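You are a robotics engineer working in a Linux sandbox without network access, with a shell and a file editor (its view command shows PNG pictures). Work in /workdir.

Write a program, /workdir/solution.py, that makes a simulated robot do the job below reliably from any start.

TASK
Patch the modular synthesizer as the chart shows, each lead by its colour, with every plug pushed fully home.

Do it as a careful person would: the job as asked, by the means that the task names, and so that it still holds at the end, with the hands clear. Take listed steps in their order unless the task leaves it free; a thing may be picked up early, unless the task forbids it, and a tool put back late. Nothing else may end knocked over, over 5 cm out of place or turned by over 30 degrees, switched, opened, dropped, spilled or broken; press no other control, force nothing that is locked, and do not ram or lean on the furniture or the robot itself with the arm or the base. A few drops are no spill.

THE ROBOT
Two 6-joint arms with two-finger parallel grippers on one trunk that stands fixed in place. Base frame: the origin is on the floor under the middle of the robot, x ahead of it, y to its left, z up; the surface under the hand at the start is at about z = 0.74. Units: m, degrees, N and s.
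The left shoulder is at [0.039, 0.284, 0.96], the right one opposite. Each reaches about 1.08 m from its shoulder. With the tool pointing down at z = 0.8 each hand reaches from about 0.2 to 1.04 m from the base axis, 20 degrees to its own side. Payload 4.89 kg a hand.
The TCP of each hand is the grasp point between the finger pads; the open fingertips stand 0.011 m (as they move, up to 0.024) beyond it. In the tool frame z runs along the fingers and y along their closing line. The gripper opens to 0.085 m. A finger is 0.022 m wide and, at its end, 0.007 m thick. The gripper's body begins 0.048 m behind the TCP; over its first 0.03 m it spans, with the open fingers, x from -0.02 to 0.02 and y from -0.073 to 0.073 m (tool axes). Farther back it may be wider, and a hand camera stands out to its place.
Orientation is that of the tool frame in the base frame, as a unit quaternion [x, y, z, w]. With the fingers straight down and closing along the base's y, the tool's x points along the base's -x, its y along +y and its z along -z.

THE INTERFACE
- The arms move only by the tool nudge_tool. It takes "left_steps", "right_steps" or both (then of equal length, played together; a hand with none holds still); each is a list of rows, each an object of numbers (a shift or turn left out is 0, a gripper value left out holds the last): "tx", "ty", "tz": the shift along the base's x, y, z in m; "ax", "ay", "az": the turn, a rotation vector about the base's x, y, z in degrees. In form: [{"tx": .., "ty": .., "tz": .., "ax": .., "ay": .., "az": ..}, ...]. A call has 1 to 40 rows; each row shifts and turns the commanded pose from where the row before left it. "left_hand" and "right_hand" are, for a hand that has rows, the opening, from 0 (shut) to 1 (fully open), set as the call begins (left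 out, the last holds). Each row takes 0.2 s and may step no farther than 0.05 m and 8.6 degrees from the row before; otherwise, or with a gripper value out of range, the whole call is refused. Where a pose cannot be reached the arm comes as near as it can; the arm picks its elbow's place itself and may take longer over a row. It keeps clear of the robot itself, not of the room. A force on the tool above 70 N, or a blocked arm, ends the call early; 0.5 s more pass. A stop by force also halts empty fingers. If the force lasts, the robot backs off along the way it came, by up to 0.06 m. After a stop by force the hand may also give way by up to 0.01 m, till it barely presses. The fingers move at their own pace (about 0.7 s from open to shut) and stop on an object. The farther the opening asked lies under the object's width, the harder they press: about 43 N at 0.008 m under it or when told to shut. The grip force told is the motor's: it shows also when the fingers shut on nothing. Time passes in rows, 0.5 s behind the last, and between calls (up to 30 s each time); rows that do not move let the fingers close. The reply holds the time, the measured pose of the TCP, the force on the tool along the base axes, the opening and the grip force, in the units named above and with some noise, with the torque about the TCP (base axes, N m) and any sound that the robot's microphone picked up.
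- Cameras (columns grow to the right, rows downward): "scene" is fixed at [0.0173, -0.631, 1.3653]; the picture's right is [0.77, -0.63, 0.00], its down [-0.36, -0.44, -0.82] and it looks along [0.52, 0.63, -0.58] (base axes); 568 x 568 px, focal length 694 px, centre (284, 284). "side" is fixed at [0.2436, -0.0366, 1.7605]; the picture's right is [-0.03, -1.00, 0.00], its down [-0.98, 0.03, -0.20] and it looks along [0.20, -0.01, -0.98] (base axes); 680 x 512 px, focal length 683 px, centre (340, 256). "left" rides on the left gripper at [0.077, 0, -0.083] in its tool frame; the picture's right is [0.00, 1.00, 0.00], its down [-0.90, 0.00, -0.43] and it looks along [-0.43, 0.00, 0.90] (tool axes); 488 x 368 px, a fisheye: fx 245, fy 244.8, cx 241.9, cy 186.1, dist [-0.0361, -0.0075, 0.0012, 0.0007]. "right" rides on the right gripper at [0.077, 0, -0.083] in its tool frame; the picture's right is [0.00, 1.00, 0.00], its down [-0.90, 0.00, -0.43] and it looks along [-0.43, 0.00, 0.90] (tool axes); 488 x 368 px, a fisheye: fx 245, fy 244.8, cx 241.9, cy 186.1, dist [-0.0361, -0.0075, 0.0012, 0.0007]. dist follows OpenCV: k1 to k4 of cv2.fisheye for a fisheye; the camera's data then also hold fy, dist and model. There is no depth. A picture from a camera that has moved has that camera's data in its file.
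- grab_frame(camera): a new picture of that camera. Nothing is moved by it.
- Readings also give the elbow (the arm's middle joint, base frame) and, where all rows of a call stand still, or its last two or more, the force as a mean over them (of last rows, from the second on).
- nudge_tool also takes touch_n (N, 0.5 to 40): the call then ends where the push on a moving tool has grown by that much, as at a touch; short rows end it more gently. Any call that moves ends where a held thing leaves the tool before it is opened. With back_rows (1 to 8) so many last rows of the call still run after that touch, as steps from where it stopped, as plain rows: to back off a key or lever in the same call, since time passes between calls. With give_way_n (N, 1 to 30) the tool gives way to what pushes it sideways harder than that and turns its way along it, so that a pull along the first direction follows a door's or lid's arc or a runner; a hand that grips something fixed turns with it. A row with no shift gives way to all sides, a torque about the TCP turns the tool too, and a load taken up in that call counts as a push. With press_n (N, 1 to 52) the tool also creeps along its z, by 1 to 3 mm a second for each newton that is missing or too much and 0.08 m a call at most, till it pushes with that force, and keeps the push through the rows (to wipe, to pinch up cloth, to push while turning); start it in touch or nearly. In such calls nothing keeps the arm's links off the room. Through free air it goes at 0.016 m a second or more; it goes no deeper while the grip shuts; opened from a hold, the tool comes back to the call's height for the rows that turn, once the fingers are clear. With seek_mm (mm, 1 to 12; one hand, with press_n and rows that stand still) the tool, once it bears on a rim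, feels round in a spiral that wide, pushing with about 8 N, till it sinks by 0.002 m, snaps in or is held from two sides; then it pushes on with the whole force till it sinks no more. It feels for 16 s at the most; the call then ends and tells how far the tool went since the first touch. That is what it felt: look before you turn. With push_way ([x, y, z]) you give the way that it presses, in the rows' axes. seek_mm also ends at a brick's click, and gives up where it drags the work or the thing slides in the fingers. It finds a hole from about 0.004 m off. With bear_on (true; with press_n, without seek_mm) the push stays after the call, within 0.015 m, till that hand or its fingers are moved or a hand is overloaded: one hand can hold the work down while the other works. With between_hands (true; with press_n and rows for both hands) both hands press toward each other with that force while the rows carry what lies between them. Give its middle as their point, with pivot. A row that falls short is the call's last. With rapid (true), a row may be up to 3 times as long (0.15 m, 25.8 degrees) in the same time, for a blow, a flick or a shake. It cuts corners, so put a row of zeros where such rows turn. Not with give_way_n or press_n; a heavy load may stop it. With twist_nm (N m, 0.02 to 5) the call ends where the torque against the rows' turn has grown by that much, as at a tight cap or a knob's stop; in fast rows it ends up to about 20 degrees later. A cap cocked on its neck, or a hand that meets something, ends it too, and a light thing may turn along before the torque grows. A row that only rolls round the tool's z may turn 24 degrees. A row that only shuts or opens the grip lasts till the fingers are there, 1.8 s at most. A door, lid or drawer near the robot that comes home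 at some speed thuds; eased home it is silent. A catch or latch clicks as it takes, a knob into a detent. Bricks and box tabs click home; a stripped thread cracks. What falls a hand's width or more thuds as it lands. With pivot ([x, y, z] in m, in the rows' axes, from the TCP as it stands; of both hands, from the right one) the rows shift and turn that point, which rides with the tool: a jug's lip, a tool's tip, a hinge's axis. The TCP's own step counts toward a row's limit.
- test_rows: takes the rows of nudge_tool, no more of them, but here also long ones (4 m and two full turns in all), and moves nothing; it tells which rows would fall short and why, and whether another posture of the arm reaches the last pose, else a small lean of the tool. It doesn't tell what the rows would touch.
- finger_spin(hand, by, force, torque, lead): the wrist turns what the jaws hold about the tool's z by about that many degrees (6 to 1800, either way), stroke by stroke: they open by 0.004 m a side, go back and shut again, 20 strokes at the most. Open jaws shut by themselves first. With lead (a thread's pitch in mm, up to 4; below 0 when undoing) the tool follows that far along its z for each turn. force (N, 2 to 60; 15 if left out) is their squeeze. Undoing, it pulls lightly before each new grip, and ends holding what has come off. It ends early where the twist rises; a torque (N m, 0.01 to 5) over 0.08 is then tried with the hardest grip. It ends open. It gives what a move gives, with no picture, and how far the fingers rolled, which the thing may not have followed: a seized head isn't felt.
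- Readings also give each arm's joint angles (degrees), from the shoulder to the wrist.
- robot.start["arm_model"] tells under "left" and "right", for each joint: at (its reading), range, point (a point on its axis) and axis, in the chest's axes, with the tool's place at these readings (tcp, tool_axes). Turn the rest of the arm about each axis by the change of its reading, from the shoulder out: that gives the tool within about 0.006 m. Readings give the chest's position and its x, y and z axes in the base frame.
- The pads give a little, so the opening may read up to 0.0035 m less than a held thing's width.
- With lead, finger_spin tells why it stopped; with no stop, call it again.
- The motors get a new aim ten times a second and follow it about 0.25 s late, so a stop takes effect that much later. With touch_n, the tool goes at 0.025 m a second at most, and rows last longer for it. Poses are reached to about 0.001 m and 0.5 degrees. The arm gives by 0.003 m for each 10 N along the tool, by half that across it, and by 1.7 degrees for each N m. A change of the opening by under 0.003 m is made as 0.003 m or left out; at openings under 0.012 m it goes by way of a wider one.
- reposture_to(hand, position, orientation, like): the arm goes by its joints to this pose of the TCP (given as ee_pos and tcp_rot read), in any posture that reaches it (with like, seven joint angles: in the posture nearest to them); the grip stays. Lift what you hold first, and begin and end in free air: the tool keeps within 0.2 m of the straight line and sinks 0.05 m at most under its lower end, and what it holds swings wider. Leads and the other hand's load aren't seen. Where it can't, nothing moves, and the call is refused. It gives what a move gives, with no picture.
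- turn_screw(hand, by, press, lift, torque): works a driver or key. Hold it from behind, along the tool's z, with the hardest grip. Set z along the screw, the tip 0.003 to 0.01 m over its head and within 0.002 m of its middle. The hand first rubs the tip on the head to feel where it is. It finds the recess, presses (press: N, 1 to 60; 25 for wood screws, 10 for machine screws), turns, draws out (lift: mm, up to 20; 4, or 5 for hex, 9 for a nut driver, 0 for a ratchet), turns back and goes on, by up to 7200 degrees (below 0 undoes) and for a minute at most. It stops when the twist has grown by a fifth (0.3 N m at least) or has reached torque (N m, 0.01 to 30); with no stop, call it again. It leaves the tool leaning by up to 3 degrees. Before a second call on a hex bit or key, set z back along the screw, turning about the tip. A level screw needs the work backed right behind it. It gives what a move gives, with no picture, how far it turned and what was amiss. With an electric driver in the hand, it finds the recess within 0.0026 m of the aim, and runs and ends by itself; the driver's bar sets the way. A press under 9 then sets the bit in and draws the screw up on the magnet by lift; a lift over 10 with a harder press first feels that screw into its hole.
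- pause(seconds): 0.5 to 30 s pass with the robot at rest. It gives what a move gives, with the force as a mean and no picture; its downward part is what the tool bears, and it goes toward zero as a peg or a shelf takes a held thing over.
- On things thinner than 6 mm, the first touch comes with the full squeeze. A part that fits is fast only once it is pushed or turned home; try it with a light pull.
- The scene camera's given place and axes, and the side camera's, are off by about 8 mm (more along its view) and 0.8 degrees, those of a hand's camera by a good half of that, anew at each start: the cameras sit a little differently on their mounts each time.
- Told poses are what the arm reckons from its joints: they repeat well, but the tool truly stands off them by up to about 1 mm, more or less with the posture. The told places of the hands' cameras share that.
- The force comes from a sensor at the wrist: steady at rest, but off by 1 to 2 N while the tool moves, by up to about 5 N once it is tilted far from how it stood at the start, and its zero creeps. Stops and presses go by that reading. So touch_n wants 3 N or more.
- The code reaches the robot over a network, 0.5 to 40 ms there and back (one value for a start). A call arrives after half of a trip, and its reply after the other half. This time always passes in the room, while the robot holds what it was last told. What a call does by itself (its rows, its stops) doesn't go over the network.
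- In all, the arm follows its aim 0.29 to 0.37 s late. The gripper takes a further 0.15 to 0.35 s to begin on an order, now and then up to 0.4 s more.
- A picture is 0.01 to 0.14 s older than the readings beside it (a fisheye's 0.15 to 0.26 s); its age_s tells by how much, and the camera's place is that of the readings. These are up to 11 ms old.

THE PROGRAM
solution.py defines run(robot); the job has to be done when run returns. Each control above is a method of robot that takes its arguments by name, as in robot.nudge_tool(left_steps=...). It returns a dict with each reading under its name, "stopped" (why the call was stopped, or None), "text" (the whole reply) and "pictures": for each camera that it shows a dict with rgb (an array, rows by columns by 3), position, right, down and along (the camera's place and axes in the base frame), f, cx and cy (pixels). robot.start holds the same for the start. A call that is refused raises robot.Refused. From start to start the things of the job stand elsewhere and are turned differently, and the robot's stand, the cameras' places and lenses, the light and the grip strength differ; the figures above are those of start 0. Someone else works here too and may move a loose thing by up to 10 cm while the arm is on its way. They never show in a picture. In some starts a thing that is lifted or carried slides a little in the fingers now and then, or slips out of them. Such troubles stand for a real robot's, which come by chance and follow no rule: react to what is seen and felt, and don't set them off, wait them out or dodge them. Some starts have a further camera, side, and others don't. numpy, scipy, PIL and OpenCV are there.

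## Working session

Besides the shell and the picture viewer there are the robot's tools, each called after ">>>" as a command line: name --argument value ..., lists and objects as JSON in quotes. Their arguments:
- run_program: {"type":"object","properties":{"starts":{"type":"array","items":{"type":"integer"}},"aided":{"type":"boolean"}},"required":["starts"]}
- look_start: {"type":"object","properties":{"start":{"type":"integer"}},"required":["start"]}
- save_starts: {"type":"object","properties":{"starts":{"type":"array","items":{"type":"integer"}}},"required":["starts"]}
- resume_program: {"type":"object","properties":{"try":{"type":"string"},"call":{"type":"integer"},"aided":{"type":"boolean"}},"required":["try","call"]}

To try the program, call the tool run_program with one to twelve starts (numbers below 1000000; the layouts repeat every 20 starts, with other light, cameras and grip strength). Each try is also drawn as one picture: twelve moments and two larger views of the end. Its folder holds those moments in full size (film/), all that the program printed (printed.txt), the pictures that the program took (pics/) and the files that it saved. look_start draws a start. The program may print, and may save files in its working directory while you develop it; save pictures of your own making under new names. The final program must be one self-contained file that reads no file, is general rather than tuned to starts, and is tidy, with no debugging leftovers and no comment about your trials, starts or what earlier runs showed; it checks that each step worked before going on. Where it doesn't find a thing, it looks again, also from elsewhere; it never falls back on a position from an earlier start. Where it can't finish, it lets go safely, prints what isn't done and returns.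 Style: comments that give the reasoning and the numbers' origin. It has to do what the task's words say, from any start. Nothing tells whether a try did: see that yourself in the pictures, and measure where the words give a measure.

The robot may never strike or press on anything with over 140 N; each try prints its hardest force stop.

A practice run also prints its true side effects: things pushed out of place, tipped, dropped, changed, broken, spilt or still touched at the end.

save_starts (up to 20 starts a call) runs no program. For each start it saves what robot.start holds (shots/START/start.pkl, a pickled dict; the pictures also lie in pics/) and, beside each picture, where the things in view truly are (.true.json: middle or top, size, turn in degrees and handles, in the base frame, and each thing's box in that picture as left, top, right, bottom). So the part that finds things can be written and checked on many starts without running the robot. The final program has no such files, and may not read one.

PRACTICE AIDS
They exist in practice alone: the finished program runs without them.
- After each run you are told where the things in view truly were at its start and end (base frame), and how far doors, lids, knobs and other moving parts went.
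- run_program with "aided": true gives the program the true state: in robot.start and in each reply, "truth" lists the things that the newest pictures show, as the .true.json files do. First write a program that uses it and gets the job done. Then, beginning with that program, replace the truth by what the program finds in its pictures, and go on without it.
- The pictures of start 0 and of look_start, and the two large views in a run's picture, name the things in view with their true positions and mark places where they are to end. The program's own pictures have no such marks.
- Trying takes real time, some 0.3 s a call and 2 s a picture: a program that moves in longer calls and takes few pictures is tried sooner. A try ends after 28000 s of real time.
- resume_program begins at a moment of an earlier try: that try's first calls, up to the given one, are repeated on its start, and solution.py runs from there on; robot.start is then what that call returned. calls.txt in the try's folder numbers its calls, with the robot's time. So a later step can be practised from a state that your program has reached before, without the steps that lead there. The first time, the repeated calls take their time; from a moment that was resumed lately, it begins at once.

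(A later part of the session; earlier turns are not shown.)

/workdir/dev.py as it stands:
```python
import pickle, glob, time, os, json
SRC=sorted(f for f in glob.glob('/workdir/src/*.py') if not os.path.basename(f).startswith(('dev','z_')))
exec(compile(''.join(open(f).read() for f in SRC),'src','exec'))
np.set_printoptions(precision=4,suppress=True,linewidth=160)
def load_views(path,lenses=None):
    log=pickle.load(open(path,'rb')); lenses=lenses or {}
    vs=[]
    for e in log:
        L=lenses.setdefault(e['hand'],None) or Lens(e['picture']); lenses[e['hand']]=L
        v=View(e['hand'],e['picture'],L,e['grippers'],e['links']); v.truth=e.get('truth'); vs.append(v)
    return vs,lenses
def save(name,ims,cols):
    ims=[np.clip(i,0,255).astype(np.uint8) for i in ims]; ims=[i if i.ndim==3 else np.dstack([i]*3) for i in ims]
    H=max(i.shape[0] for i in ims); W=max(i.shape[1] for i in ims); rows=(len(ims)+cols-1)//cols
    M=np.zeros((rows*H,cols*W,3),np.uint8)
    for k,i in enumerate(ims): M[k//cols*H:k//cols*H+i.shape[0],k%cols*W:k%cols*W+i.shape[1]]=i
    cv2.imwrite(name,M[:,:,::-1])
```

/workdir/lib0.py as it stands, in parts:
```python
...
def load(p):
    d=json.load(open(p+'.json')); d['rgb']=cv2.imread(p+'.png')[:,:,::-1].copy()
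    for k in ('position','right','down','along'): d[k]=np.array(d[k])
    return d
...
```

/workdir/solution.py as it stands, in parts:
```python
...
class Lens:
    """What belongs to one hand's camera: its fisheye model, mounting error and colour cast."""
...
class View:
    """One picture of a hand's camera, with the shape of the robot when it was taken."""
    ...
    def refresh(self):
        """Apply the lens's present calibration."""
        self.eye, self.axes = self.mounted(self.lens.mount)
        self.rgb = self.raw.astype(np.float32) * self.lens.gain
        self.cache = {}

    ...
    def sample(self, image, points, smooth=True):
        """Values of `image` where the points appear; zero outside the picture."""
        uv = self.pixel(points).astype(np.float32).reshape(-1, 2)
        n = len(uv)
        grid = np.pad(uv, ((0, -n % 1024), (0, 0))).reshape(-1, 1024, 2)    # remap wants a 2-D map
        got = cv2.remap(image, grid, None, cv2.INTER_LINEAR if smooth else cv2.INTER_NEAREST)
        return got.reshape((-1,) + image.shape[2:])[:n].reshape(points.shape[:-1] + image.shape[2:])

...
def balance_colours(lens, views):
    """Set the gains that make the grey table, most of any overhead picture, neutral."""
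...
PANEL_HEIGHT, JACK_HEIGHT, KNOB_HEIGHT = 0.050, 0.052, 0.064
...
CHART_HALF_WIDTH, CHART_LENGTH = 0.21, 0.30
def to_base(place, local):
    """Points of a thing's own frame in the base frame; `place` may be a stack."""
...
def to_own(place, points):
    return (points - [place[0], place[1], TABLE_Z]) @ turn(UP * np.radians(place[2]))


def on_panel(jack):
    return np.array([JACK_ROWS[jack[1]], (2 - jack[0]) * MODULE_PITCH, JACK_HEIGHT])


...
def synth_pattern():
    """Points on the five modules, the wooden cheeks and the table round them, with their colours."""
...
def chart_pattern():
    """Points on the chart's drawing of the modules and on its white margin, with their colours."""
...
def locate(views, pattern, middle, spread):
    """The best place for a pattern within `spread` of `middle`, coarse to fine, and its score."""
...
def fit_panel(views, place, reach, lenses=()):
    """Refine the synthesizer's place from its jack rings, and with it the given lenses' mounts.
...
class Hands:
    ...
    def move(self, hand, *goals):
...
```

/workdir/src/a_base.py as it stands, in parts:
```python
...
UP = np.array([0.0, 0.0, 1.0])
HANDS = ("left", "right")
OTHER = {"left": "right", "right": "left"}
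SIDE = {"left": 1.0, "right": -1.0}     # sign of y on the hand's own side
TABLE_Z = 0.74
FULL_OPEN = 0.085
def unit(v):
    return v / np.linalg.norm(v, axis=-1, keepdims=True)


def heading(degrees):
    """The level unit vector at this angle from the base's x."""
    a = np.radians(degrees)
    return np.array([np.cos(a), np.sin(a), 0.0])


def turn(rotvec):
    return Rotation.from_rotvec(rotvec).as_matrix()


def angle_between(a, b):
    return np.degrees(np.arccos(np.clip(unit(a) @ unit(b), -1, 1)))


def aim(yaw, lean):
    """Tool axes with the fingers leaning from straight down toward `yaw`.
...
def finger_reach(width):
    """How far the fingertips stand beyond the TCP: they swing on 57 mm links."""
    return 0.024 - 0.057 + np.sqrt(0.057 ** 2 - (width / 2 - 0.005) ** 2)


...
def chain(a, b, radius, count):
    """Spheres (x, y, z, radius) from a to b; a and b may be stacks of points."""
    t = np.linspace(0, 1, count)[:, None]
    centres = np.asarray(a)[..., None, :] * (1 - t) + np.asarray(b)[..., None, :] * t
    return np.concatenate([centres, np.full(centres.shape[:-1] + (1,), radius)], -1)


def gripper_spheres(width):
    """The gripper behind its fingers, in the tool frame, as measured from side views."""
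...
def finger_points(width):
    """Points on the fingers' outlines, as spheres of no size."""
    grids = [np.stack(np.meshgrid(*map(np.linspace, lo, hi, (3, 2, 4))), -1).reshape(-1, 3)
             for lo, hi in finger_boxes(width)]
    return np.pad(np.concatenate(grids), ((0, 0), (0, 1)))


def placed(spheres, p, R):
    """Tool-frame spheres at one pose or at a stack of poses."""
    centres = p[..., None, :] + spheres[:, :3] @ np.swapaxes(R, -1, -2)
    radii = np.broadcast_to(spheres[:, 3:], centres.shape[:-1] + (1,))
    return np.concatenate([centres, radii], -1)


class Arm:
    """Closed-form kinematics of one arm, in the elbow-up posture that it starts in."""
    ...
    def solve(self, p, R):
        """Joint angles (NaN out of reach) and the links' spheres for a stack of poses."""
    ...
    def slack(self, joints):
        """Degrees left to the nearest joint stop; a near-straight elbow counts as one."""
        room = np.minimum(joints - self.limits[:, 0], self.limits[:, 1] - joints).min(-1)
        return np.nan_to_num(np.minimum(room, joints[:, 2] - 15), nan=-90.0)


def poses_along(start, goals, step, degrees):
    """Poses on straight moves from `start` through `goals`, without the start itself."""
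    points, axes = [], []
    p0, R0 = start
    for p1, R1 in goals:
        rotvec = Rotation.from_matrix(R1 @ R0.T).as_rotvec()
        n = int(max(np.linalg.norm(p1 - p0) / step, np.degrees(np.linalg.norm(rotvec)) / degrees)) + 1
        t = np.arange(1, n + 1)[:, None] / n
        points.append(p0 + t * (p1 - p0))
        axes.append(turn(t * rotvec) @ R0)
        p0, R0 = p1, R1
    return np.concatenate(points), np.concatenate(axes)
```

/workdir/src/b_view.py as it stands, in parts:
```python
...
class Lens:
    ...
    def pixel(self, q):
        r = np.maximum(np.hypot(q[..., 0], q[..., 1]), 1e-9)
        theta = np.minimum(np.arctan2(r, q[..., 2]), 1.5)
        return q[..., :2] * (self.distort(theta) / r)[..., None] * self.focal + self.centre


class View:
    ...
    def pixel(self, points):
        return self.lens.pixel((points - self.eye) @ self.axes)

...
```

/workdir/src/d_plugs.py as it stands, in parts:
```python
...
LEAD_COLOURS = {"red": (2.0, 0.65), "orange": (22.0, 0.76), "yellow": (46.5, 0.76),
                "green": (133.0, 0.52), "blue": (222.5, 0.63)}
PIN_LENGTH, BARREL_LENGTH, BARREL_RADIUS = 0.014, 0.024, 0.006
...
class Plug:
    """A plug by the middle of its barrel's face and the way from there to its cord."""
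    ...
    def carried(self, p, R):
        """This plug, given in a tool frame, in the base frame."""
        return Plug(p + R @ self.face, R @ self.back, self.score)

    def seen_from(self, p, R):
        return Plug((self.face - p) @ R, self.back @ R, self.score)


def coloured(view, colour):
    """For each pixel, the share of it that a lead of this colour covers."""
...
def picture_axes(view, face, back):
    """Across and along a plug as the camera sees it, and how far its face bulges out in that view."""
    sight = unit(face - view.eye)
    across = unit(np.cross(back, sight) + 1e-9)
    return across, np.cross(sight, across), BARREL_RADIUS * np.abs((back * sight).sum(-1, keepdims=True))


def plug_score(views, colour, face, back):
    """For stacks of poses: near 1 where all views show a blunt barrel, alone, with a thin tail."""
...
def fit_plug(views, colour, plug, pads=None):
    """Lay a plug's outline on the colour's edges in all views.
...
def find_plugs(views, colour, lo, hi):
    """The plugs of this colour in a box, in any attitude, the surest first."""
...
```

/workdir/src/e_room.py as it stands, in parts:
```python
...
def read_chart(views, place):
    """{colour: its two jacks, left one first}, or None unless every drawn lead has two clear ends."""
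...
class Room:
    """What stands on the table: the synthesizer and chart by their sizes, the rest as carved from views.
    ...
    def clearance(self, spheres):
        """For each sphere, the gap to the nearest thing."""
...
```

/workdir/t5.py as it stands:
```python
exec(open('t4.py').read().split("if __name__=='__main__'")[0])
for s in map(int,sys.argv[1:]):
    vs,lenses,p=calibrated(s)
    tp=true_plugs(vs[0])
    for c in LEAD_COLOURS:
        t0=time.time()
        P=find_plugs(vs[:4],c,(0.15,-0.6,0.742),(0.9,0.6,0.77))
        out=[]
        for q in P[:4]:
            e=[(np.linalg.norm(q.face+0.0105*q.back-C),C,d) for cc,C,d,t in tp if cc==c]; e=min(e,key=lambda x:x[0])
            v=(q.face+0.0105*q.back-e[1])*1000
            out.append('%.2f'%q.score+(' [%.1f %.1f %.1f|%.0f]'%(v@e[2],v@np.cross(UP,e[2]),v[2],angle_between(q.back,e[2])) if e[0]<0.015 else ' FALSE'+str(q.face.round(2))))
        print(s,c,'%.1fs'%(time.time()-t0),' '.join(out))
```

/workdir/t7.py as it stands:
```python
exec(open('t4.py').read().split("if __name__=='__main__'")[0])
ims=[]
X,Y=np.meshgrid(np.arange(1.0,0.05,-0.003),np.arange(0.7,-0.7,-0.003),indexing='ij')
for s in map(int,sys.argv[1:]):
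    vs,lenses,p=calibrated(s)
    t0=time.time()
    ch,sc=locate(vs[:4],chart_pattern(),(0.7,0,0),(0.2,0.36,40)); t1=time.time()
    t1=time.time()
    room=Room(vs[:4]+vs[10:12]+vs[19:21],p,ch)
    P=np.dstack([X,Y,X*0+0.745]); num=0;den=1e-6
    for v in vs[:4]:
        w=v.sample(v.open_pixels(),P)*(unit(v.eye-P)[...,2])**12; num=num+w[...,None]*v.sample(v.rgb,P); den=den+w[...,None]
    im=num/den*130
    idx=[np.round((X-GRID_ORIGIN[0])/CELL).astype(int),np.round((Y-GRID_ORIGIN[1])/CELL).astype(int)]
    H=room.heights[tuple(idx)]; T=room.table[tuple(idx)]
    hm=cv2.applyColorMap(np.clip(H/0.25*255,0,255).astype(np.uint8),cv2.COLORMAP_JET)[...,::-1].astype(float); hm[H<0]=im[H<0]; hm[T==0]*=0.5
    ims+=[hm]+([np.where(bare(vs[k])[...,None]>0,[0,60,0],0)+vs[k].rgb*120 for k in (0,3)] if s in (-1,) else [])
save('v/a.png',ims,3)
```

View /workdir/v/a.png

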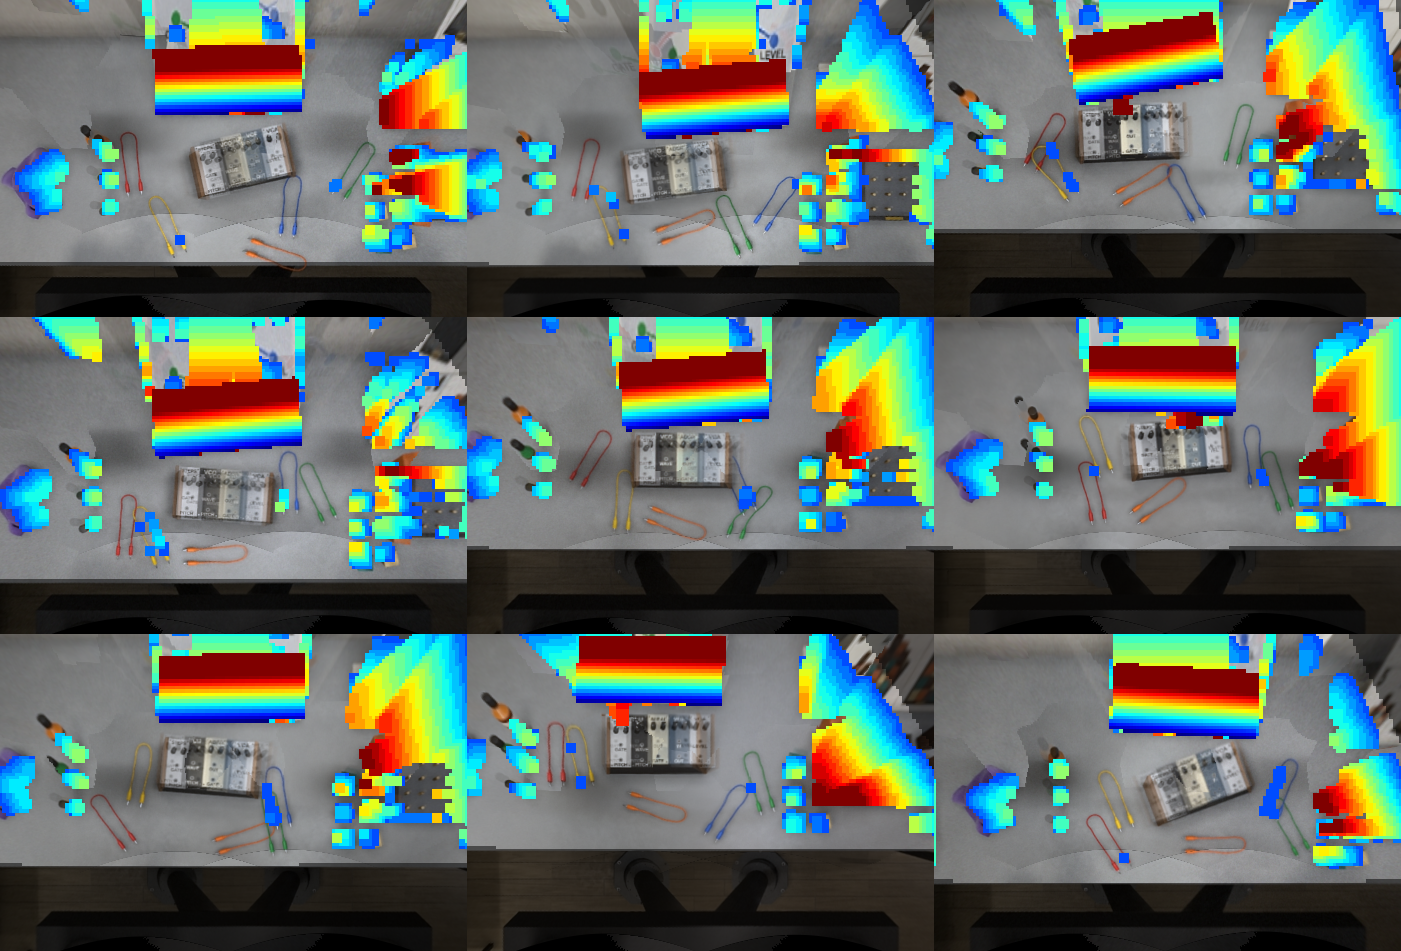

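```bash
cd /workdir
cat > src/f_hands.py <<'EOF'


# ---------------------------------------------------------------------- hands

class Trouble(Exception):
    """A step did not work; the caller looks again and starts over from the present state."""


STILL = {"tx": 0.0}
ROW_KEYS = ("tx", "ty", "tz", "ax", "ay", "az")


class Hands:
    """Both arms: their pictures, what they hold, and moves that are checked before and after."""

    def __init__(self, robot):
        self.robot, self.reading = robot, robot.start
        chest = np.array(robot.start["chest position"])
        self.arms = {hand: Arm(robot.start["arm_model"][hand], chest) for hand in HANDS}
        self.lenses = {hand: Lens(robot.start["pictures"][hand]) for hand in HANDS}
        self.aimed = {hand: self.pose(hand) for hand in HANDS}      # rows go on from here, not from the reading
        self.held = {}                      # hand: its plug, in the tool frame
        self.room = None                    # unknown until the first pictures
        self.fixtures = np.zeros((0, 4))    # spheres round the plugs that are in

    def pose(self, hand):
        return np.array(self.reading[hand + "_ee_pos"]), Rotation.from_quat(self.reading[hand + "_tcp_rot"]).as_matrix()

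    def width(self, hand):
        return float(np.clip(self.reading[hand + "_width"], 0, FULL_OPEN))

    def push(self, hand):
        """The mean upward force on the tool over the still rows that end every move."""
        return self.reading.get(hand + "_mean force", self.reading[hand + "_contact_force"])[2]

    def look(self, hand):
        picture = self.robot.grab_frame(camera=hand)["pictures"][hand]
        p, R = self.pose(OTHER[hand])
        links = self.arms[OTHER[hand]].solve(p[None], R[None])[1][0]
        grippers = {h: self.pose(h) + (self.width(h),) for h in HANDS}
        return View(hand, picture, self.lenses[hand], grippers, np.nan_to_num(links))

    # ---- checking

    def margins(self, paths, width=None):
        """For each step of the hands' paths {hand: (points, axes)}, the room to spare in metres."""
        bodies, spare = {}, np.inf
        for hand in HANDS:
            points, axes = paths.get(hand) or (self.aimed[hand][0][None], self.aimed[hand][1][None])
            opening = width if width and hand in paths else self.width(hand)
            joints, links = self.arms[hand].solve(points, axes)
            body = np.concatenate([placed(gripper_spheres(opening), points, axes), np.nan_to_num(links)], 1)
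            tips = finger_points(opening)
            if hand in self.held:
                tips = np.concatenate([tips, chain(self.held[hand].tip, self.held[hand].face, 0.0, 2)])
            tips = placed(tips, points, axes)
            bodies[hand] = np.concatenate([body, tips[:, ::3]], 1)
            if hand in paths:
                # A joint's last 5 degrees are left alone; each further degree counts as 2 mm.
                spare = np.minimum(spare, (self.arms[hand].slack(joints) - 5) * 0.002)
                spare = np.minimum(spare, self.room_for(body).min(1) - 0.004)
                spare = np.minimum(spare, self.room_for(tips).min(1))
        # The robot refuses to bring its arms closer than about 2 cm.
        return np.minimum(spare, sphere_gaps(*bodies.values()).min(-1) - 0.02)

    def room_for(self, spheres):
        if self.room is None:       # nothing on the table is taller than the chart
            return spheres[..., 2] - spheres[..., 3] - np.where(spheres[..., 0] > 0.2, 1.01, TABLE_Z)
        return np.minimum(self.room.clearance(spheres), sphere_gaps(spheres, self.fixtures))

    def route(self, hand, goal, width=None):
        """Poses that lead to the goal, as directly as the room allows, or None."""
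        (p0, R0), (p1, R1) = self.aimed[hand], goal
        ends = self.margins({hand: (np.array([p0, p1]), np.array([R0, R1]))}, width)
        if ends[1] < 0:
            return None
        ways = [[]]
        for z in (max(p0[2], p1[2]), max(p0[2], p1[2]) + 0.07, 1.08, 1.16):
            up, over = np.append(p0[:2], z), np.append(p1[:2], z)
            own_side = np.array([0.40, 0.34 * SIDE[hand], z])
            ways += [[(up, R0), (over, R1)], [(up, R0), ((up + over) / 2, aim(0, 0)), (over, R1)],
                     [(up, R0), (own_side, aim(0, 0)), (over, R1)]]
        # Keep 2 cm clear on the way, except close to an end that is itself tighter.
        for wish in (0.02, 0.005):
            for way in ways:
                points, axes = poses_along((p0, R0), way + [goal], 0.02, 4)
                need = np.minimum.reduce([end - 0.002 + 0.1 * np.linalg.norm(points - p, axis=1) for end, p in zip(ends, (p0, p1))])
                if (self.margins({hand: (points, axes)}, width) >= np.minimum(need, wish)).all():
                    return way + [goal]
        return None

    # ---- moving

    def play(self, paths, widths=None, still=2, **options):
        """Send the paths as rows, with still rows behind them so that pictures and forces are settled."""
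        rows = {}
        for hand, (points, axes) in paths.items():
            p0, R0 = self.aimed[hand]
            turns = Rotation.from_matrix(axes @ np.swapaxes(np.concatenate([R0[None], axes[:-1]]), 1, 2))
            steps = np.hstack([np.diff(np.vstack([p0, points]), axis=0), turns.as_rotvec(degrees=True)])
            rows[hand] = [dict(zip(ROW_KEYS, map(float, step))) for step in steps] + [STILL] * still
            self.aimed[hand] = points[-1], axes[-1]
        options.update({hand + "_hand": width / FULL_OPEN for hand, width in (widths or {}).items()})
        for first in range(0, max(map(len, rows.values())), 40):
            self.reading = self.robot.nudge_tool(**{h + "_steps": r[first:first + 40] for h, r in rows.items()}, **options)
            if self.reading["stopped"]:
                self.aimed.update({hand: self.pose(hand) for hand in paths})
                break
        lost = [hand for hand in self.held if self.width(hand) < 0.008]     # a barrel reads 0.012, its cord 0.004
        for hand in lost:
            del self.held[hand]
        if lost:
            raise Trouble(f"the plug slipped out of the {lost[0]} hand")

    def arrived(self, hand, goal):
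        p, R = self.pose(hand)
        return np.linalg.norm(p - goal[0]) < 0.004 and Rotation.from_matrix(R @ goal[1].T).magnitude() < 0.04

    def follow(self, hand, way, width=None, step=0.04):
        self.play({hand: poses_along(self.aimed[hand], way, step, 8)}, width and {hand: width})
        if self.reading["stopped"] or not self.arrived(hand, way[-1]):
            self.aimed[hand] = self.pose(hand)
            raise Trouble(f"the {hand} hand fell short ({self.reading['stopped'] or 'out of reach'})")

    def go(self, hand, goals, width=None):
        """Move to the first of the goals that can be reached; False if there is none."""
        for goal in goals:
            way = self.route(hand, goal, width)
            if way:
                self.follow(hand, way, width)
                return True
        return False

    def must_go(self, hand, goals, width=None):
        if not self.go(hand, goals, width):
            raise Trouble(f"no free way for the {hand} hand")

    def go_together(self, goals):
        """Move both hands straight and in step, so that a lead between them stays slack; False if there is no room."""
        count = max(len(poses_along(self.aimed[hand], [goals[hand]], 0.03, 6)[0]) for hand in HANDS)
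        paths = {hand: poses_between(self.aimed[hand], goals[hand], count) for hand in HANDS}
        if self.margins(paths).min() < 0:
            return False
        self.play(paths)
        if self.reading["stopped"] or not all(self.arrived(hand, goals[hand]) for hand in HANDS):
            self.aimed = {hand: self.pose(hand) for hand in HANDS}
            raise Trouble(f"the hands fell short ({self.reading['stopped'] or 'out of reach'})")
        return True

    def shift(self, hand, by, step, **options):
        p, R = self.aimed[hand]
        self.play({hand: poses_along((p, R), [(p + by, R)], step, 8)}, **options)

    def wait(self, hand, seconds, width=None):
        p, R = self.aimed[hand]
        self.play({hand: (p[None], R[None])}, None if width is None else {hand: width}, still=round(seconds / 0.2))

    def release(self, hand, width):
        self.held.pop(hand, None)
        self.wait(hand, 1.0, width)


def sphere_gaps(spheres, others):
    """For each sphere, the gap to the nearest of the others."""
    apart = np.linalg.norm(spheres[..., :, None, :3] - others[..., None, :, :3], axis=-1)
    return (apart - others[..., None, :, 3]).min(-1, initial=np.inf) - spheres[..., 3]


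def viewpoint(target, yaw, lean, distance):
    """A tool pose whose camera has the target 13 degrees off the tool's z, well clear of the fingers."""
    R = aim(yaw, lean)
    sight = np.array([-np.sin(np.radians(13)), 0, np.cos(np.radians(13))])
    return target - R @ (distance * sight + [0.077, 0, -0.083]), R
EOF
python3 - <<'EOF'
s=open('/workdir/src/a_base.py').read()
a=s.index('def poses_along')
s=s[:a]+'''def poses_between(start, goal, count):
    """Poses evenly spaced on the straight move from `start` to `goal`, without the start itself."""
    t = np.arange(1, count + 1)[:, None] / count
    rotvec = Rotation.from_matrix(goal[1] @ start[1].T).as_rotvec()
    return start[0] + t * (goal[0] - start[0]), turn(t * rotvec) @ start[1]


def poses_along(start, goals, step, degrees):
    """Poses on straight moves through `goals`, at most `step` and `degrees` apart."""
    legs = []
    for a, b in zip([start] + goals, goals):
        angle = np.degrees(Rotation.from_matrix(b[1] @ a[1].T).magnitude())
        legs.append(poses_between(a, b, int(max(np.linalg.norm(b[0] - a[0]) / step, angle / degrees)) + 1))
    return tuple(np.concatenate(part) for part in zip(*legs))
'''
open('/workdir/src/a_base.py','w').write(s)
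EOF
cat > src/g_grasps.py <<'EOF'


# --------------------------------------------------------------------- grasps
# A grasp is told by its slant, the angle from the fingers to the pin. At 45 degrees a lying
# plug can be taken from above and later stood upright without the hand touching the panel.

BEST_SLANT = 45
APPROACH = 0.045
PAD = np.array([[-0.011, finger_reach(0.012) - 0.038], [0.011, finger_reach(0.012)]])   # (x, z) of its corners


def plug_in_pads(slant, depth):
    """A plug in the tool frame: the pads' far corner `depth` beyond its axis, 3 mm of barrel left free."""
    a = np.radians(slant)
    pin, inward = np.array([np.sin(a), 0, np.cos(a)]), np.array([-np.cos(a), 0, np.sin(a)]) * np.sign(slant)
    corners = np.array([[x, 0, PAD[1, 1]] for x in PAD[:, 0]])
    deepest = corners[(corners @ inward).argmax()]
    # Fingers that lean back from the pin end up over the barrel's middle.
    ahead = max(((corners - deepest) @ pin).max() + 0.004, 0.008)
    return Plug(deepest - depth * inward + ahead * pin, -pin), inward


def slant_of(plug):
    return np.degrees(np.arctan2(-plug.back[0], -plug.back[2]))


def fit_to_insert(plug):
    """Whether a plug, given in the tool frame, can be pushed home as it is held."""
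    axis = (plug.face + np.arange(0.0005, BARREL_LENGTH, 0.001)[:, None] * plug.back)[:, ::2]
    gripped = 0.001 * ((axis > PAD[0]) & (axis < PAD[1])).all(1).sum()
    free = min((np.array([x, 0, PAD[1, 1]]) - plug.face) @ plug.back for x in PAD[:, 0])
    return 30 < slant_of(plug) < 58 and gripped > 0.006 and free > 0.001


def grasps(hands, hand, plug, wish, width):
    """The free grasps of a plug, best first, as (cost, pose, way in); `wish` is the best way in."""
    first = unit(wish - (wish @ plug.back) * plug.back)
    found = []
    for slant, awkward in ((BEST_SLANT, 0.0), (53, 0.2), (70, 1.0), (90, 1.0), (115, 1.3), (135, 1.6),
                           (-45, 1.6), (-90, 1.4), (-135, 1.8)):
        for depth in (0.011, 0.008, 0.005, 0.004):
            own, inward = plug_in_pads(slant, depth)
            own_axes = np.array([own.back, inward, np.cross(own.back, inward)])
            for roll in range(-90, 91, 15):
                way_in = turn(plug.back * np.radians(roll)) @ first
                R = np.array([plug.back, way_in, np.cross(plug.back, way_in)]).T @ own_axes
                found.append((awkward + abs(roll) / 90 - 60 * depth, plug.face - R @ own.face, R, way_in))
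    cost, points, axes, ways_in = map(np.array, zip(*found))
    spare = hands.margins({hand: (points, axes)}, width)
    free = np.flatnonzero(spare > 0)
    if not len(free):
        return []
    # The fingertips may graze the table, so room to spare is judged a little way out.
    roomy = np.minimum(*(hands.margins({hand: (points[free] - out * ways_in[free], axes[free])}, width) for out in (0.015, APPROACH)))
    cost = cost[free] - 50 * np.minimum(roomy, 0.012)
    return [(cost[k], (points[free[k]], axes[free[k]]), ways_in[free[k]]) for k in np.argsort(cost) if roomy[k] > 0]


def upright(own, yaw, tip):
    """The tool pose, facing `yaw`, that stands a held plug upright with its tip at `tip`."""
    R = aim(yaw, slant_of(own))
    return tip - R @ own.tip, R


def find_held(views, colour, pose, own):
    """A held plug in the tool frame, sought round where it was: it can only slide and turn in the pads' plane."""
    turns = turn(np.radians(np.arange(-48, 49, 6))[:, None] * [0, 1, 0])
    shifts = np.stack(np.meshgrid(np.arange(-7, 8), 0, np.arange(-7, 8)), -1).reshape(-1, 1, 3) * 0.002
    backs = np.broadcast_to(turns @ own.back, (len(shifts), len(turns), 3))
    faces = own.middle + shifts - BARREL_LENGTH / 2 * backs
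    faces, backs = pose[0] + faces.reshape(-1, 3) @ pose[1].T, backs.reshape(-1, 3) @ pose[1].T
    best = plug_score(views, colour, faces, backs).argmax()
    fits = [fit_plug(views, colour, guess, pose) for guess in (own.carried(*pose), Plug(faces[best], backs[best]))]
    return max(fits, key=lambda plug: plug.score).seen_from(*pose)
EOF
cat > src/h_job.py <<'EOF'


# ------------------------------------------------------------------------ job

NARROW = 0.030      # opening that passes between two plugs 40 mm apart
HANG_Z = 1.22       # a lead held this high clears the bottles with its lower plug


class Job:
    def __init__(self, robot):
        self.hands = Hands(robot)
        self.synth = self.chart = None
        self.seated = {}        # jack: colour

    def jack_top(self, jack):
        return to_base(self.synth, on_panel(jack))

    def park(self, hand):
        self.hands.must_go(hand, [(np.array([x, 0.42 * SIDE[hand], 1.10]), aim(0, 0)) for x in (0.40, 0.32)])

    # ---- looking round

    def overview(self, shift=(0.0, 0.0, 0.0)):
        """Four pictures that together show the whole table and the chart."""
        views = []
        for x, y, z, lean in ((0.48, 0.28, 1.05, -20), (0.45, 0.17, 1.10, 20)):
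            for hand in HANDS:
                self.hands.must_go(hand, [(np.array([x, y * SIDE[hand], z + up]) + shift, aim(0, lean)) for up in (0, 0.06)], FULL_OPEN)
            views += [self.hands.look(hand) for hand in HANDS]
        return views

    def set_up(self):
        """Find the synthesizer and the chart, calibrate both cameras and return what the chart says."""
        hands = self.hands
        views = self.overview()
        for hand in HANDS:
            balance_colours(hands.lenses[hand], [view for view in views if view.hand == hand])
        for view in views:
            view.refresh()
        self.synth, _ = locate(views, synth_pattern(), (0.55, 0, 0), (0.25, 0.36, 48))
        self.chart, _ = locate(views, chart_pattern(), (0.7, 0, 0), (0.2, 0.36, 40))
        hands.room = Room(views, self.synth, self.chart)
        for hand in HANDS:
            views += self.calibrate(hand)
        for view in views:
            view.refresh()
        self.chart, _ = locate(views[:4], chart_pattern(), self.chart, (0.015, 0.015, 8))
        return read_chart(views, self.chart)

    def calibrate(self, hand):
        """Find how the camera sits on its mount, from the jacks' rings seen from six sides."""
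        self.park(OTHER[hand])
        middle, views = to_base(self.synth, [-0.025, 0, JACK_HEIGHT]), []
        for yaw, lean in ((0, -25), (60, -10), (0, 15), (-35, 40), (-85, 25), (-85, -15)):
            if self.hands.go(hand, [viewpoint(middle, self.synth[2] + SIDE[hand] * yaw, lean + more, distance)
                                    for more in (0, 15) for distance in (0.23, 0.28)]):
                views.append(self.hands.look(hand))
        for reach in (0.022, 0.006, 0.004):
            self.synth, agree = fit_panel(views, self.synth, reach, [self.hands.lenses[hand]])
            for view in views:
                view.refresh()
        if agree < 30:
            raise Trouble(f"the {hand} camera did not make out the jacks")
        return views

    # ---- taking a lead

    def take(self, hand, colour, plug, options, views, width):
        """Close the hand on a plug, after a last look from just outside the grasp."""
        hands = self.hands
        for _, (p, R), way_in in options[:12]:
            if hands.go(hand, [(p - APPROACH * way_in, R)], width):
                break
        else:
            raise Trouble(f"no free way to the {colour} plug")
        view = hands.look(hand)
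        if plug_score([view], colour, plug.face[None], plug.back[None])[0] < 0.3:
            raise Trouble(f"the {colour} plug is no longer where it was")
        hands.shift(hand, APPROACH * way_in, 0.005, touch_n=8)
        hands.wait(hand, 1.0, 0.0)
        if not 0.010 < hands.width(hand) < 0.014:
            hands.release(hand, width)
            hands.shift(hand, -APPROACH * way_in, 0.01)
            raise Trouble(f"the {hand} hand missed the {colour} plug")
        own = plug.seen_from(*hands.pose(hand))
        hands.held[hand] = Plug(own.face * [1, 0, 1], unit(own.back * [1, 0, 1]))

    def pick(self, colour):
        """Find a loose plug of this colour, take it and lift it a little."""
        hands = self.hands
        views = self.overview()
        hands.room = Room(views, self.synth, self.chart)
        rough = [plug for plug in find_plugs(views, colour, (0.15, -0.65, TABLE_Z + 0.002), (0.9, 0.65, TABLE_Z + 0.07))
                 if to_own(self.chart, plug.middle)[0] < 0 or abs(to_own(self.chart, plug.middle)[1]) > CHART_HALF_WIDTH]
        for guess in rough[:3]:
            hand = "left" if guess.middle[1] > 0 else "right"
            self.park(OTHER[hand])
            close = []
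            for yaw, lean in ((-70, 5), (70, 5), (0, -35)):
                if hands.go(hand, [viewpoint(guess.middle, yaw, lean, d) for d in (0.2, 0.24, 0.28, 0.33)], NARROW):
                    close.append(hands.look(hand))
            plugs = [settled(plug) for plug in find_plugs(close, colour, guess.middle - [0.12, 0.12, 0.02], guess.middle + [0.12, 0.12, 0.03])
                     if plug.score > 0.55]
            hands.room = Room(views + close, self.synth, self.chart)
            choices = [(options[0][0] + 5 * crowding(close, plug) - plug.score, plug, options)
                       for plug in plugs for options in [grasps(hands, hand, plug, -UP, NARROW)] if options]
            if choices:
                _, plug, options = min(choices, key=lambda choice: choice[0])
                self.take(hand, colour, plug, options, close, NARROW)
                hands.shift(hand, 0.05 * UP, 0.015)
                return
        raise Trouble(f"found no {colour} plug to take")

    def hang(self, hand):
        """Raise a held plug till the whole lead hangs, then bring it in front of the synthesizer."""
        hands = self.hands
        self.park(OTHER[hand])
        p, R = hands.aimed[hand]
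        x = np.clip(self.synth[0] - 0.17, 0.33, 0.42)
        facing = aim(-50 * SIDE[hand], BEST_SLANT)
        hands.must_go(hand, [(np.append(p[:2], z), axes) for z in (HANG_Z - 0.06, HANG_Z - 0.1) for axes in (R, aim(0, 0))])
        hands.must_go(hand, [(np.array([x, 0.03 * SIDE[hand], HANG_Z]), facing)])

    def take_hanging(self, hand, colour):
        """Take the plug that hangs from the other hand."""
        hands = self.hands
        top = hands.pose(OTHER[hand])[0]
        guess, views = top - 0.26 * UP, []
        for yaw in (0, 85):
            hands.must_go(hand, [viewpoint(guess, -SIDE[hand] * (yaw + more), 25, d) for d in (0.26, 0.3) for more in (0, -20)], 0.045)
            hands.wait(hand, 2.0)
            views.append(hands.look(hand))
        plugs = find_plugs(views, colour, top - [0.12, 0.12, 0.36], top + [0.12, 0.12, -0.12])
        if not plugs or plugs[0].score < 0.5:
            raise Trouble(f"saw no {colour} plug hanging")
        plug = plugs[0]
        self.take(hand, colour, plug, grasps(hands, hand, plug, heading(-45 * SIDE[hand]), 0.045), views, 0.045)

    # ---- plugging in

    def beside(self, hand, jack, out, yaw, up):
        """A pose to the hand's own side of a jack and above it, with the camera looking at it."""
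        point = to_base(self.synth, on_panel(jack) + [-0.01, SIDE[hand] * out, up])
        return point, aim(self.synth[2] - SIDE[hand] * yaw, BEST_SLANT)

    def present(self, hand, jack, height):
        """Hold a plug upright `height` over its jack, the other hand watching from the side."""
        hands, own = self.hands, self.hands.held[hand]
        yaws = self.synth[2] - SIDE[hand] * np.array([35, 50, 20, 65, 5])
        for yaw in yaws:
            for out, turned in ((0.13, 62), (0.16, 75), (0.16, 50)):
                watch = self.beside(OTHER[hand], jack, out, turned, max(0.11, height + 0.05))
                if hands.go_together({hand: upright(own, yaw, self.jack_top(jack) + height * UP), OTHER[hand]: watch}):
                    return yaw
        raise Trouble("no room for both hands over the panel")

    def insert(self, hand, colour, jack):
        hands = self.hands
        self.present(hand, jack, 0.16)
        for height in (0.10, 0.03):
            yaw = self.present(hand, jack, height)
            views = [hands.look(h) for h in HANDS]
            self.synth, agree = fit_panel(views, self.synth, 0.004)
            hands.held[hand] = find_held(views, colour, hands.pose(hand), hands.held[hand])
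            print("   agree", agree, self.synth.round(4), "slant %.0f" % slant_of(hands.held[hand]), "score %.2f" % hands.held[hand].score, fit_to_insert(hands.held[hand]))
        own, top = hands.held[hand], self.jack_top(jack)
        offsets = [np.zeros(3)] + [0.003 * heading(a) for a in range(0, 360, 60)] + [0.0055 * heading(a) for a in range(0, 360, 30)]
        for offset in offsets:
            hands.follow(hand, [upright(own, yaw, top + offset + 0.004 * UP)], step=0.008)
            rest, snapped = hands.push(hand), False
            hands.shift(hand, -0.007 * UP, 0.002)
            while True:
                force, depth = hands.push(hand) - rest, top[2] - own.carried(*hands.pose(hand)).tip[2]
                snapped |= "snap" in hands.reading["text"]
                print("   ", offset.round(4), "%.1f N %.1f mm" % (force, depth * 1000), snapped)
                if force > (22 if depth > 0.005 else 9) or depth > 0.02:
                    break
                hands.shift(hand, -0.002 * UP, 0.001)
            if depth > 0.005:
                break
            hands.follow(hand, [upright(own, yaw, top + offset + 0.004 * UP)], step=0.004)
        else:
            raise Trouble("the pin did not find its jack")
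        hands.shift(hand, force / 2600 * UP, 0.002)
        hands.release(hand, 0.026)
        hands.shift(hand, -0.07 * hands.aimed[hand][1][:, 2], 0.015)
        self.seated[jack] = colour
        hands.fixtures = np.concatenate([chain(self.jack_top(j), self.jack_top(j) + 0.04 * UP, 0.007, 5) for j in self.seated])

    def patch(self, colour, jacks):
        hands = self.hands
        self.pick(colour)
        first = next(iter(hands.held))
        self.hang(first)
        self.take_hanging(OTHER[first], colour)
        for hand, jack in zip(HANDS, jacks):
            self.insert(hand, colour, jack)


def settled(plug):
    """A plug that is seen within 2.5 mm of lying flat on the table does lie flat."""
    rest = TABLE_Z + BARREL_RADIUS
    if plug.middle[2] > rest + 0.0025 or abs(plug.back[2]) > 0.2:
        return plug
    return Plug(np.append(plug.face[:2], rest), unit(plug.back * [1, 1, 0]), plug.score)


def crowding(views, plug):
    """The share of the spots where the fingers come down beside a plug that some cord covers."""
    across = unit(np.cross(UP, plug.back) + 1e-9)
    spots = np.array([plug.face + s * plug.back + a * side * across - 0.003 * UP
                      for s in np.arange(0.010, 0.03, 0.003) for a in np.arange(0.011, 0.03, 0.002) for side in (-1, 1)])
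    covered = [np.max([view.sample(coloured(view, colour), spots) for colour in LEAD_COLOURS], axis=0) for view in views]
    return float((np.median(covered, axis=0) > 0.3).mean())


def run(robot):
    job = Job(robot)
    chart = job.set_up()
    for colour, jacks in sorted(chart.items(), key=lambda item: [row for _, row in item[1]].count("front")):
        print(colour)
        job.patch(colour, jacks)
    job.overview()
EOF
cat > src/z_dev.py <<'EOF'


# ---- development wrapper (never part of the final program)
import pickle as _pickle, time as _time, traceback as _tb
_LOG=[]; _TRUTH=[None]
_look=Hands.look
class _Spy:
    def __init__(s,robot): s._r=robot; s.n=0
    def __getattr__(s,k):
        v=getattr(s._r,k)
        if not callable(v) or k=='Refused': return v
        def f(*a,**kw):
            r=v(*a,**kw); s.n+=1
            if k=='grab_frame': s.last=r; _TRUTH[0]=r.get('truth')
            elif r.get('stopped'): print('   [call %d stopped: %s]'%(s.n,r['stopped']))
            if k!='grab_frame':
                h=[l for l in r['text'].split('\n') if l.startswith('heard')]
                if h and 'snap' not in h[0]: print('   [call %d %s]'%(s.n,h))
            return r
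        return f
def _look2(self,hand):
    v=_look(self,hand); v.index=len(_LOG); v.truth=_TRUTH[0]
    pic=dict(self.robot.last['pictures'][hand]); pic['rgb']=cv2.imencode('.png',pic['rgb'])[1]
    _LOG.append(dict(hand=hand,picture=pic,grippers=v.grippers,links=v.links,truth=_TRUTH[0],call=self.robot.n,held=dict((h,(q.face,q.back)) for h,q in self.held.items())))
    return v
Hands.look=_look2
def _err(plug,colour,view):
    if not getattr(view,'truth',None): return ''
    c=plug.face+0.0105*plug.back
    T=[t for t in view.truth if t['name']==colour+' plug']
    if not T: return 'no truth'
    t=min(T,key=lambda t:np.linalg.norm(c-t['centre']))
    return 'err %s tilt %.0f/%s'%(((c-t['centre'])*1000).round(1),angle_between(plug.back,UP),t['tilt'])
def _wrap(cls,name,before=None,after=None):
    f=getattr(cls,name) if cls else globals()[name]
    def g(*a,**k):
        if before: before(*a,**k)
        r=f(*a,**k)
        if after: after(r,*a,**k)
        return r
    if cls: setattr(cls,name,g)
    else: globals()[name]=g
_wrap(Job,'take',before=lambda s,hand,colour,plug,options,views,*a: print('  take c%d v%d'%(s.hands.robot.n,len(_LOG)),hand,plug.face.round(3),'%.2f'%plug.score,_err(plug,colour,views[-1]),len(options) and 'cost %.2f slant %.0f'%(options[0][0],slant_of(plug.seen_from(*options[0][1])))))
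_wrap(None,'find_held',after=lambda r,views,colour,pose,own: print('   held v%d'%views[0].index,(r.face*1000).round(1),'slant %.1f score %.2f'%(slant_of(r),r.score),_err(r.carried(*pose),colour,views[-1])))
_wrap(Job,'insert',before=lambda s,hand,colour,jack: print('  insert c%d'%s.hands.robot.n,hand,jack))
_JOB=[]
_wrap(Job,'__init__',after=lambda r,s,*a:_JOB.append(s))
_run=run
def run(robot):
    t0=_time.process_time(); spy=_Spy(robot)
    try: _run(spy)
    except Exception: print(_tb.format_exc()[-900:])
    j=_JOB[-1]
    print('calls',spy.n,'views',len(_LOG),'cpu %.0f'%(_time.process_time()-t0),'t',j.hands.reading['t'])
    _pickle.dump(dict(log=_LOG,lenses={h:(L.mount,L.gain) for h,L in j.hands.lenses.items()},synth=j.synth,chart=j.chart),open('views.pkl','wb'))
EOF
cat > build.sh <<'EOF'
#!/bin/sh
# build.sh [dev]: concatenate src into solution.py
cd /workdir
cat src/[a-h]_*.py > solution.py
[ "$1" = dev ] && cat src/z_dev.py >> solution.py
python3 -c "import ast;ast.parse(open('solution.py').read())" && wc -l solution.py
EOF
chmod +x build.sh; ./build.sh dev
```

```text
1259 solution.py
```

>>> run_program --starts '[0]' --aided true

```text
start 0: the program ran to its end; ended at 101 s after 56 calls; force stops 0; side effects: none; picture: runs/010_start0/film.png
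truly, at the start (base frame, m): yellow lead middle [0.35, 0.212, 0.743]; yellow plug middle [0.251, 0.189, 0.746], turned -66.0 degrees; yellow plug middle [0.268, 0.153, 0.746], turned -66.0 degrees; green lead middle [0.513, -0.376, 0.743]; green plug middle [0.438, -0.306, 0.746], turned -122.0 degrees; green plug middle [0.417, -0.34, 0.746], turned -122.0 degrees; red lead middle [0.537, 0.312, 0.743]; red plug middle [0.435, 0.32, 0.746], turned -83.0 degrees; red plug middle [0.44, 0.28, 0.746], turned -83.0 degrees; blue lead middle [0.409, -0.173, 0.743]; blue plug middle [0.312, -0.142, 0.746], turned -96.0 degrees; blue plug middle [0.308, -0.182, 0.746], turned -96.0 degrees; orange lead middle [0.223, -0.15, 0.743]; orange plug middle [0.277, -0.064, 0.746], turned 159.0 degrees; orange plug middle [0.24, -0.05, 0.746], turned 159.0 degrees; polish bottle middle [0.545, 0.375, 0.795], turned -75.0 degrees
truly, at the end (base frame, m): yellow lead middle [0.35, 0.212, 0.743]; yellow plug middle [0.251, 0.189, 0.746], turned -66.0 degrees; yellow plug middle [0.268, 0.153, 0.746], turned -66.0 degrees; green lead middle [0.513, -0.376, 0.743]; green plug middle [0.438, -0.306, 0.746], turned -122.0 degrees; green plug middle [0.417, -0.34, 0.746], turned -122.0 degrees; red lead middle [0.537, 0.312, 0.743]; red plug middle [0.435, 0.32, 0.746], turned -83.0 degrees; red plug middle [0.44, 0.28, 0.746], turned -83.0 degrees; blue lead middle [0.409, -0.173, 0.743]; blue plug middle [0.312, -0.142, 0.746], turned -96.0 degrees; blue plug middle [0.308, -0.182, 0.746], turned -96.0 degrees; orange lead middle [0.223, -0.15, 0.743]; orange plug middle [0.277, -0.064, 0.746], turned 159.0 degrees; orange plug middle [0.24, -0.05, 0.746], turned 159.0 degrees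; polish bottle middle [0.545, 0.375, 0.795], turned -75.0 degrees
red
Traceback (most recent call last):
  File "solution.py", line 1255, in run
    try: _run(spy)
         ~~~~^^^^^
  File "solution.py", line 1203, in run
    job.patch(colour, jacks)
    ~~~~~~~~~^^^^^^^^^^^^^^^
  File "solution.py", line 1173, in patch
    self.pick(colour)
    ~~~~~~~~~^^^^^^^^
  File "solution.py", line 1093, in pick
    raise Trouble(f"found no {colour} plug to take")
<run_path>.Trouble: found no red plug to take

calls 56 views 26 cpu 18 t 101.2
```

```bash
cd /workdir; cat >> dev.py <<'EOF'
def load_run(name):
    """views (calibrated), Job with offline Hands, data"""
    d=pickle.load(open(f'/workdir/runs/{name}/views.pkl','rb')); s=int(name.split('start')[1])%20
    class R: start=pickle.load(open(f'/workdir/shots/{s}/start.pkl','rb'))
    job=Job(R); job.synth,job.chart=d['synth'],d['chart']; lenses={}
    class LV(list):
        def __getitem__(self,k):
            if isinstance(k,slice): return [self[i] for i in range(*k.indices(len(self)))]
            e=list.__getitem__(self,k)
            if isinstance(e,dict):
                pic=dict(e['picture']); pic['rgb']=cv2.imdecode(pic['rgb'],1)
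                if e['hand'] not in lenses:
                    L=lenses[e['hand']]=Lens(pic); L.mount,L.gain=d['lenses'][e['hand']]
                v=View(e['hand'],pic,lenses[e['hand']],e['grippers'],e['links']); v.truth=e['truth']; v.call=e['call']; v.index=k%len(self)
                v.held={h:Plug(*x) for h,x in e['held'].items()}
                self[k]=v; return v
            return e
    return LV(d['log']),job
def put(job,view):
    job.hands.aimed={h:g[:2] for h,g in view.grippers.items()}
    for h,g in view.grippers.items():
        job.hands.reading[h+'_width']=g[2]; job.hands.reading[h+'_ee_pos']=g[0]; job.hands.reading[h+'_tcp_rot']=Rotation.from_matrix(g[1]).as_quat()
    job.hands.held=dict(view.held)
def show(views,cols=4,scale=0.75,plugs=(),name='/workdir/v/a.png',crop=None):
    ims=[]
    for v in views:
        im=np.clip(v.rgb*125,0,255).astype(np.uint8); off=np.zeros(2)
        if crop is not None:
            c=np.round(v.pixel(np.array(crop[0]))); im=cv2.getRectSubPix(im,(crop[1],)*2,tuple(map(float,c))); off=c-(crop[1]-1)/2
        im=cv2.resize(im,None,fx=scale,fy=scale,interpolation=cv2.INTER_AREA if scale<1 else cv2.INTER_CUBIC)
        for q in plugs:
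            ac,al,b=picture_axes(v,q.face,q.back)
            for P in [q.tip,q.face]+[q.face+s*q.back+k*r*ac for s,r in OUTLINE for k in (-1,1)]:
                cv2.circle(im,tuple(int(round(x)) for x in (v.pixel(P)-off+0.5)*scale-0.5),1,(0,255,255),-1)
        cv2.putText(im,'%d%s'%(v.index,v.hand[0]),(4,16),0,0.5,(255,255,0),1); ims.append(im)
    save(name,ims,cols)
EOF
cat > t8.py <<'EOF'
exec(open('dev.py').read())
vs,job=load_run('010_start0')
print([ (v.index,v.hand,v.call) for v in vs[16:]])
rough=find_plugs(vs[16:20],'red',(0.15,-0.65,0.742),(0.9,0.65,0.81)); print([(p.middle,p.score) for p in rough])
g=rough[0]
P=find_plugs(vs[20:23],'red',g.middle-[0.12,0.12,0.02],g.middle+[0.12,0.12,0.03]); print([(p.middle,p.back,p.score) for p in P])
put(job,vs[22]); H=job.hands; H.room=Room(vs[16:23],job.synth,job.chart)
for p in P[:2]:
    print([(round(c,2),round(slant_of(p.seen_from(*pose)))) for c,pose,w in grasps(H,'left',settled(p),-UP,0.03)[:5]])
show(vs[20:26],3,1,P[:2])
EOF
python3 t8.py
```

```text
[(16, 'left', 37), (17, 'right', 38), (18, 'left', 41), (19, 'right', 42), (20, 'left', 45), (21, 'left', 47), (22, 'left', 49), (23, 'left', 52), (24, 'left', 54), (25, 'left', 56)]
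[(array([0.4425, 0.2793, 0.7477]), 0.9423612310973833), (array([0.4378, 0.3187, 0.7477]), 0.9343457449315384), (array([0.738 , 0.016 , 0.7465]), 0.24645612302195297), (array([0.7285, 0.0114, 0.7562]), 0.2280290970568689), (array([0.7136, 0.0022, 0.7721]), 0.22686714817087764), (array([ 0.6923, -0.0042,  0.7937]), 0.22013779670897007), (array([0.72  , 0.0282, 0.7645]), 0.09515629539362348)]
[(array([0.4418, 0.2797, 0.7456]), array([0.9923, 0.1219, 0.0206]), 0.9881902330035109), (array([0.4367, 0.3195, 0.7454]), array([0.9924, 0.117 , 0.0392]), 0.9881902330035109)]
[]
[]
```

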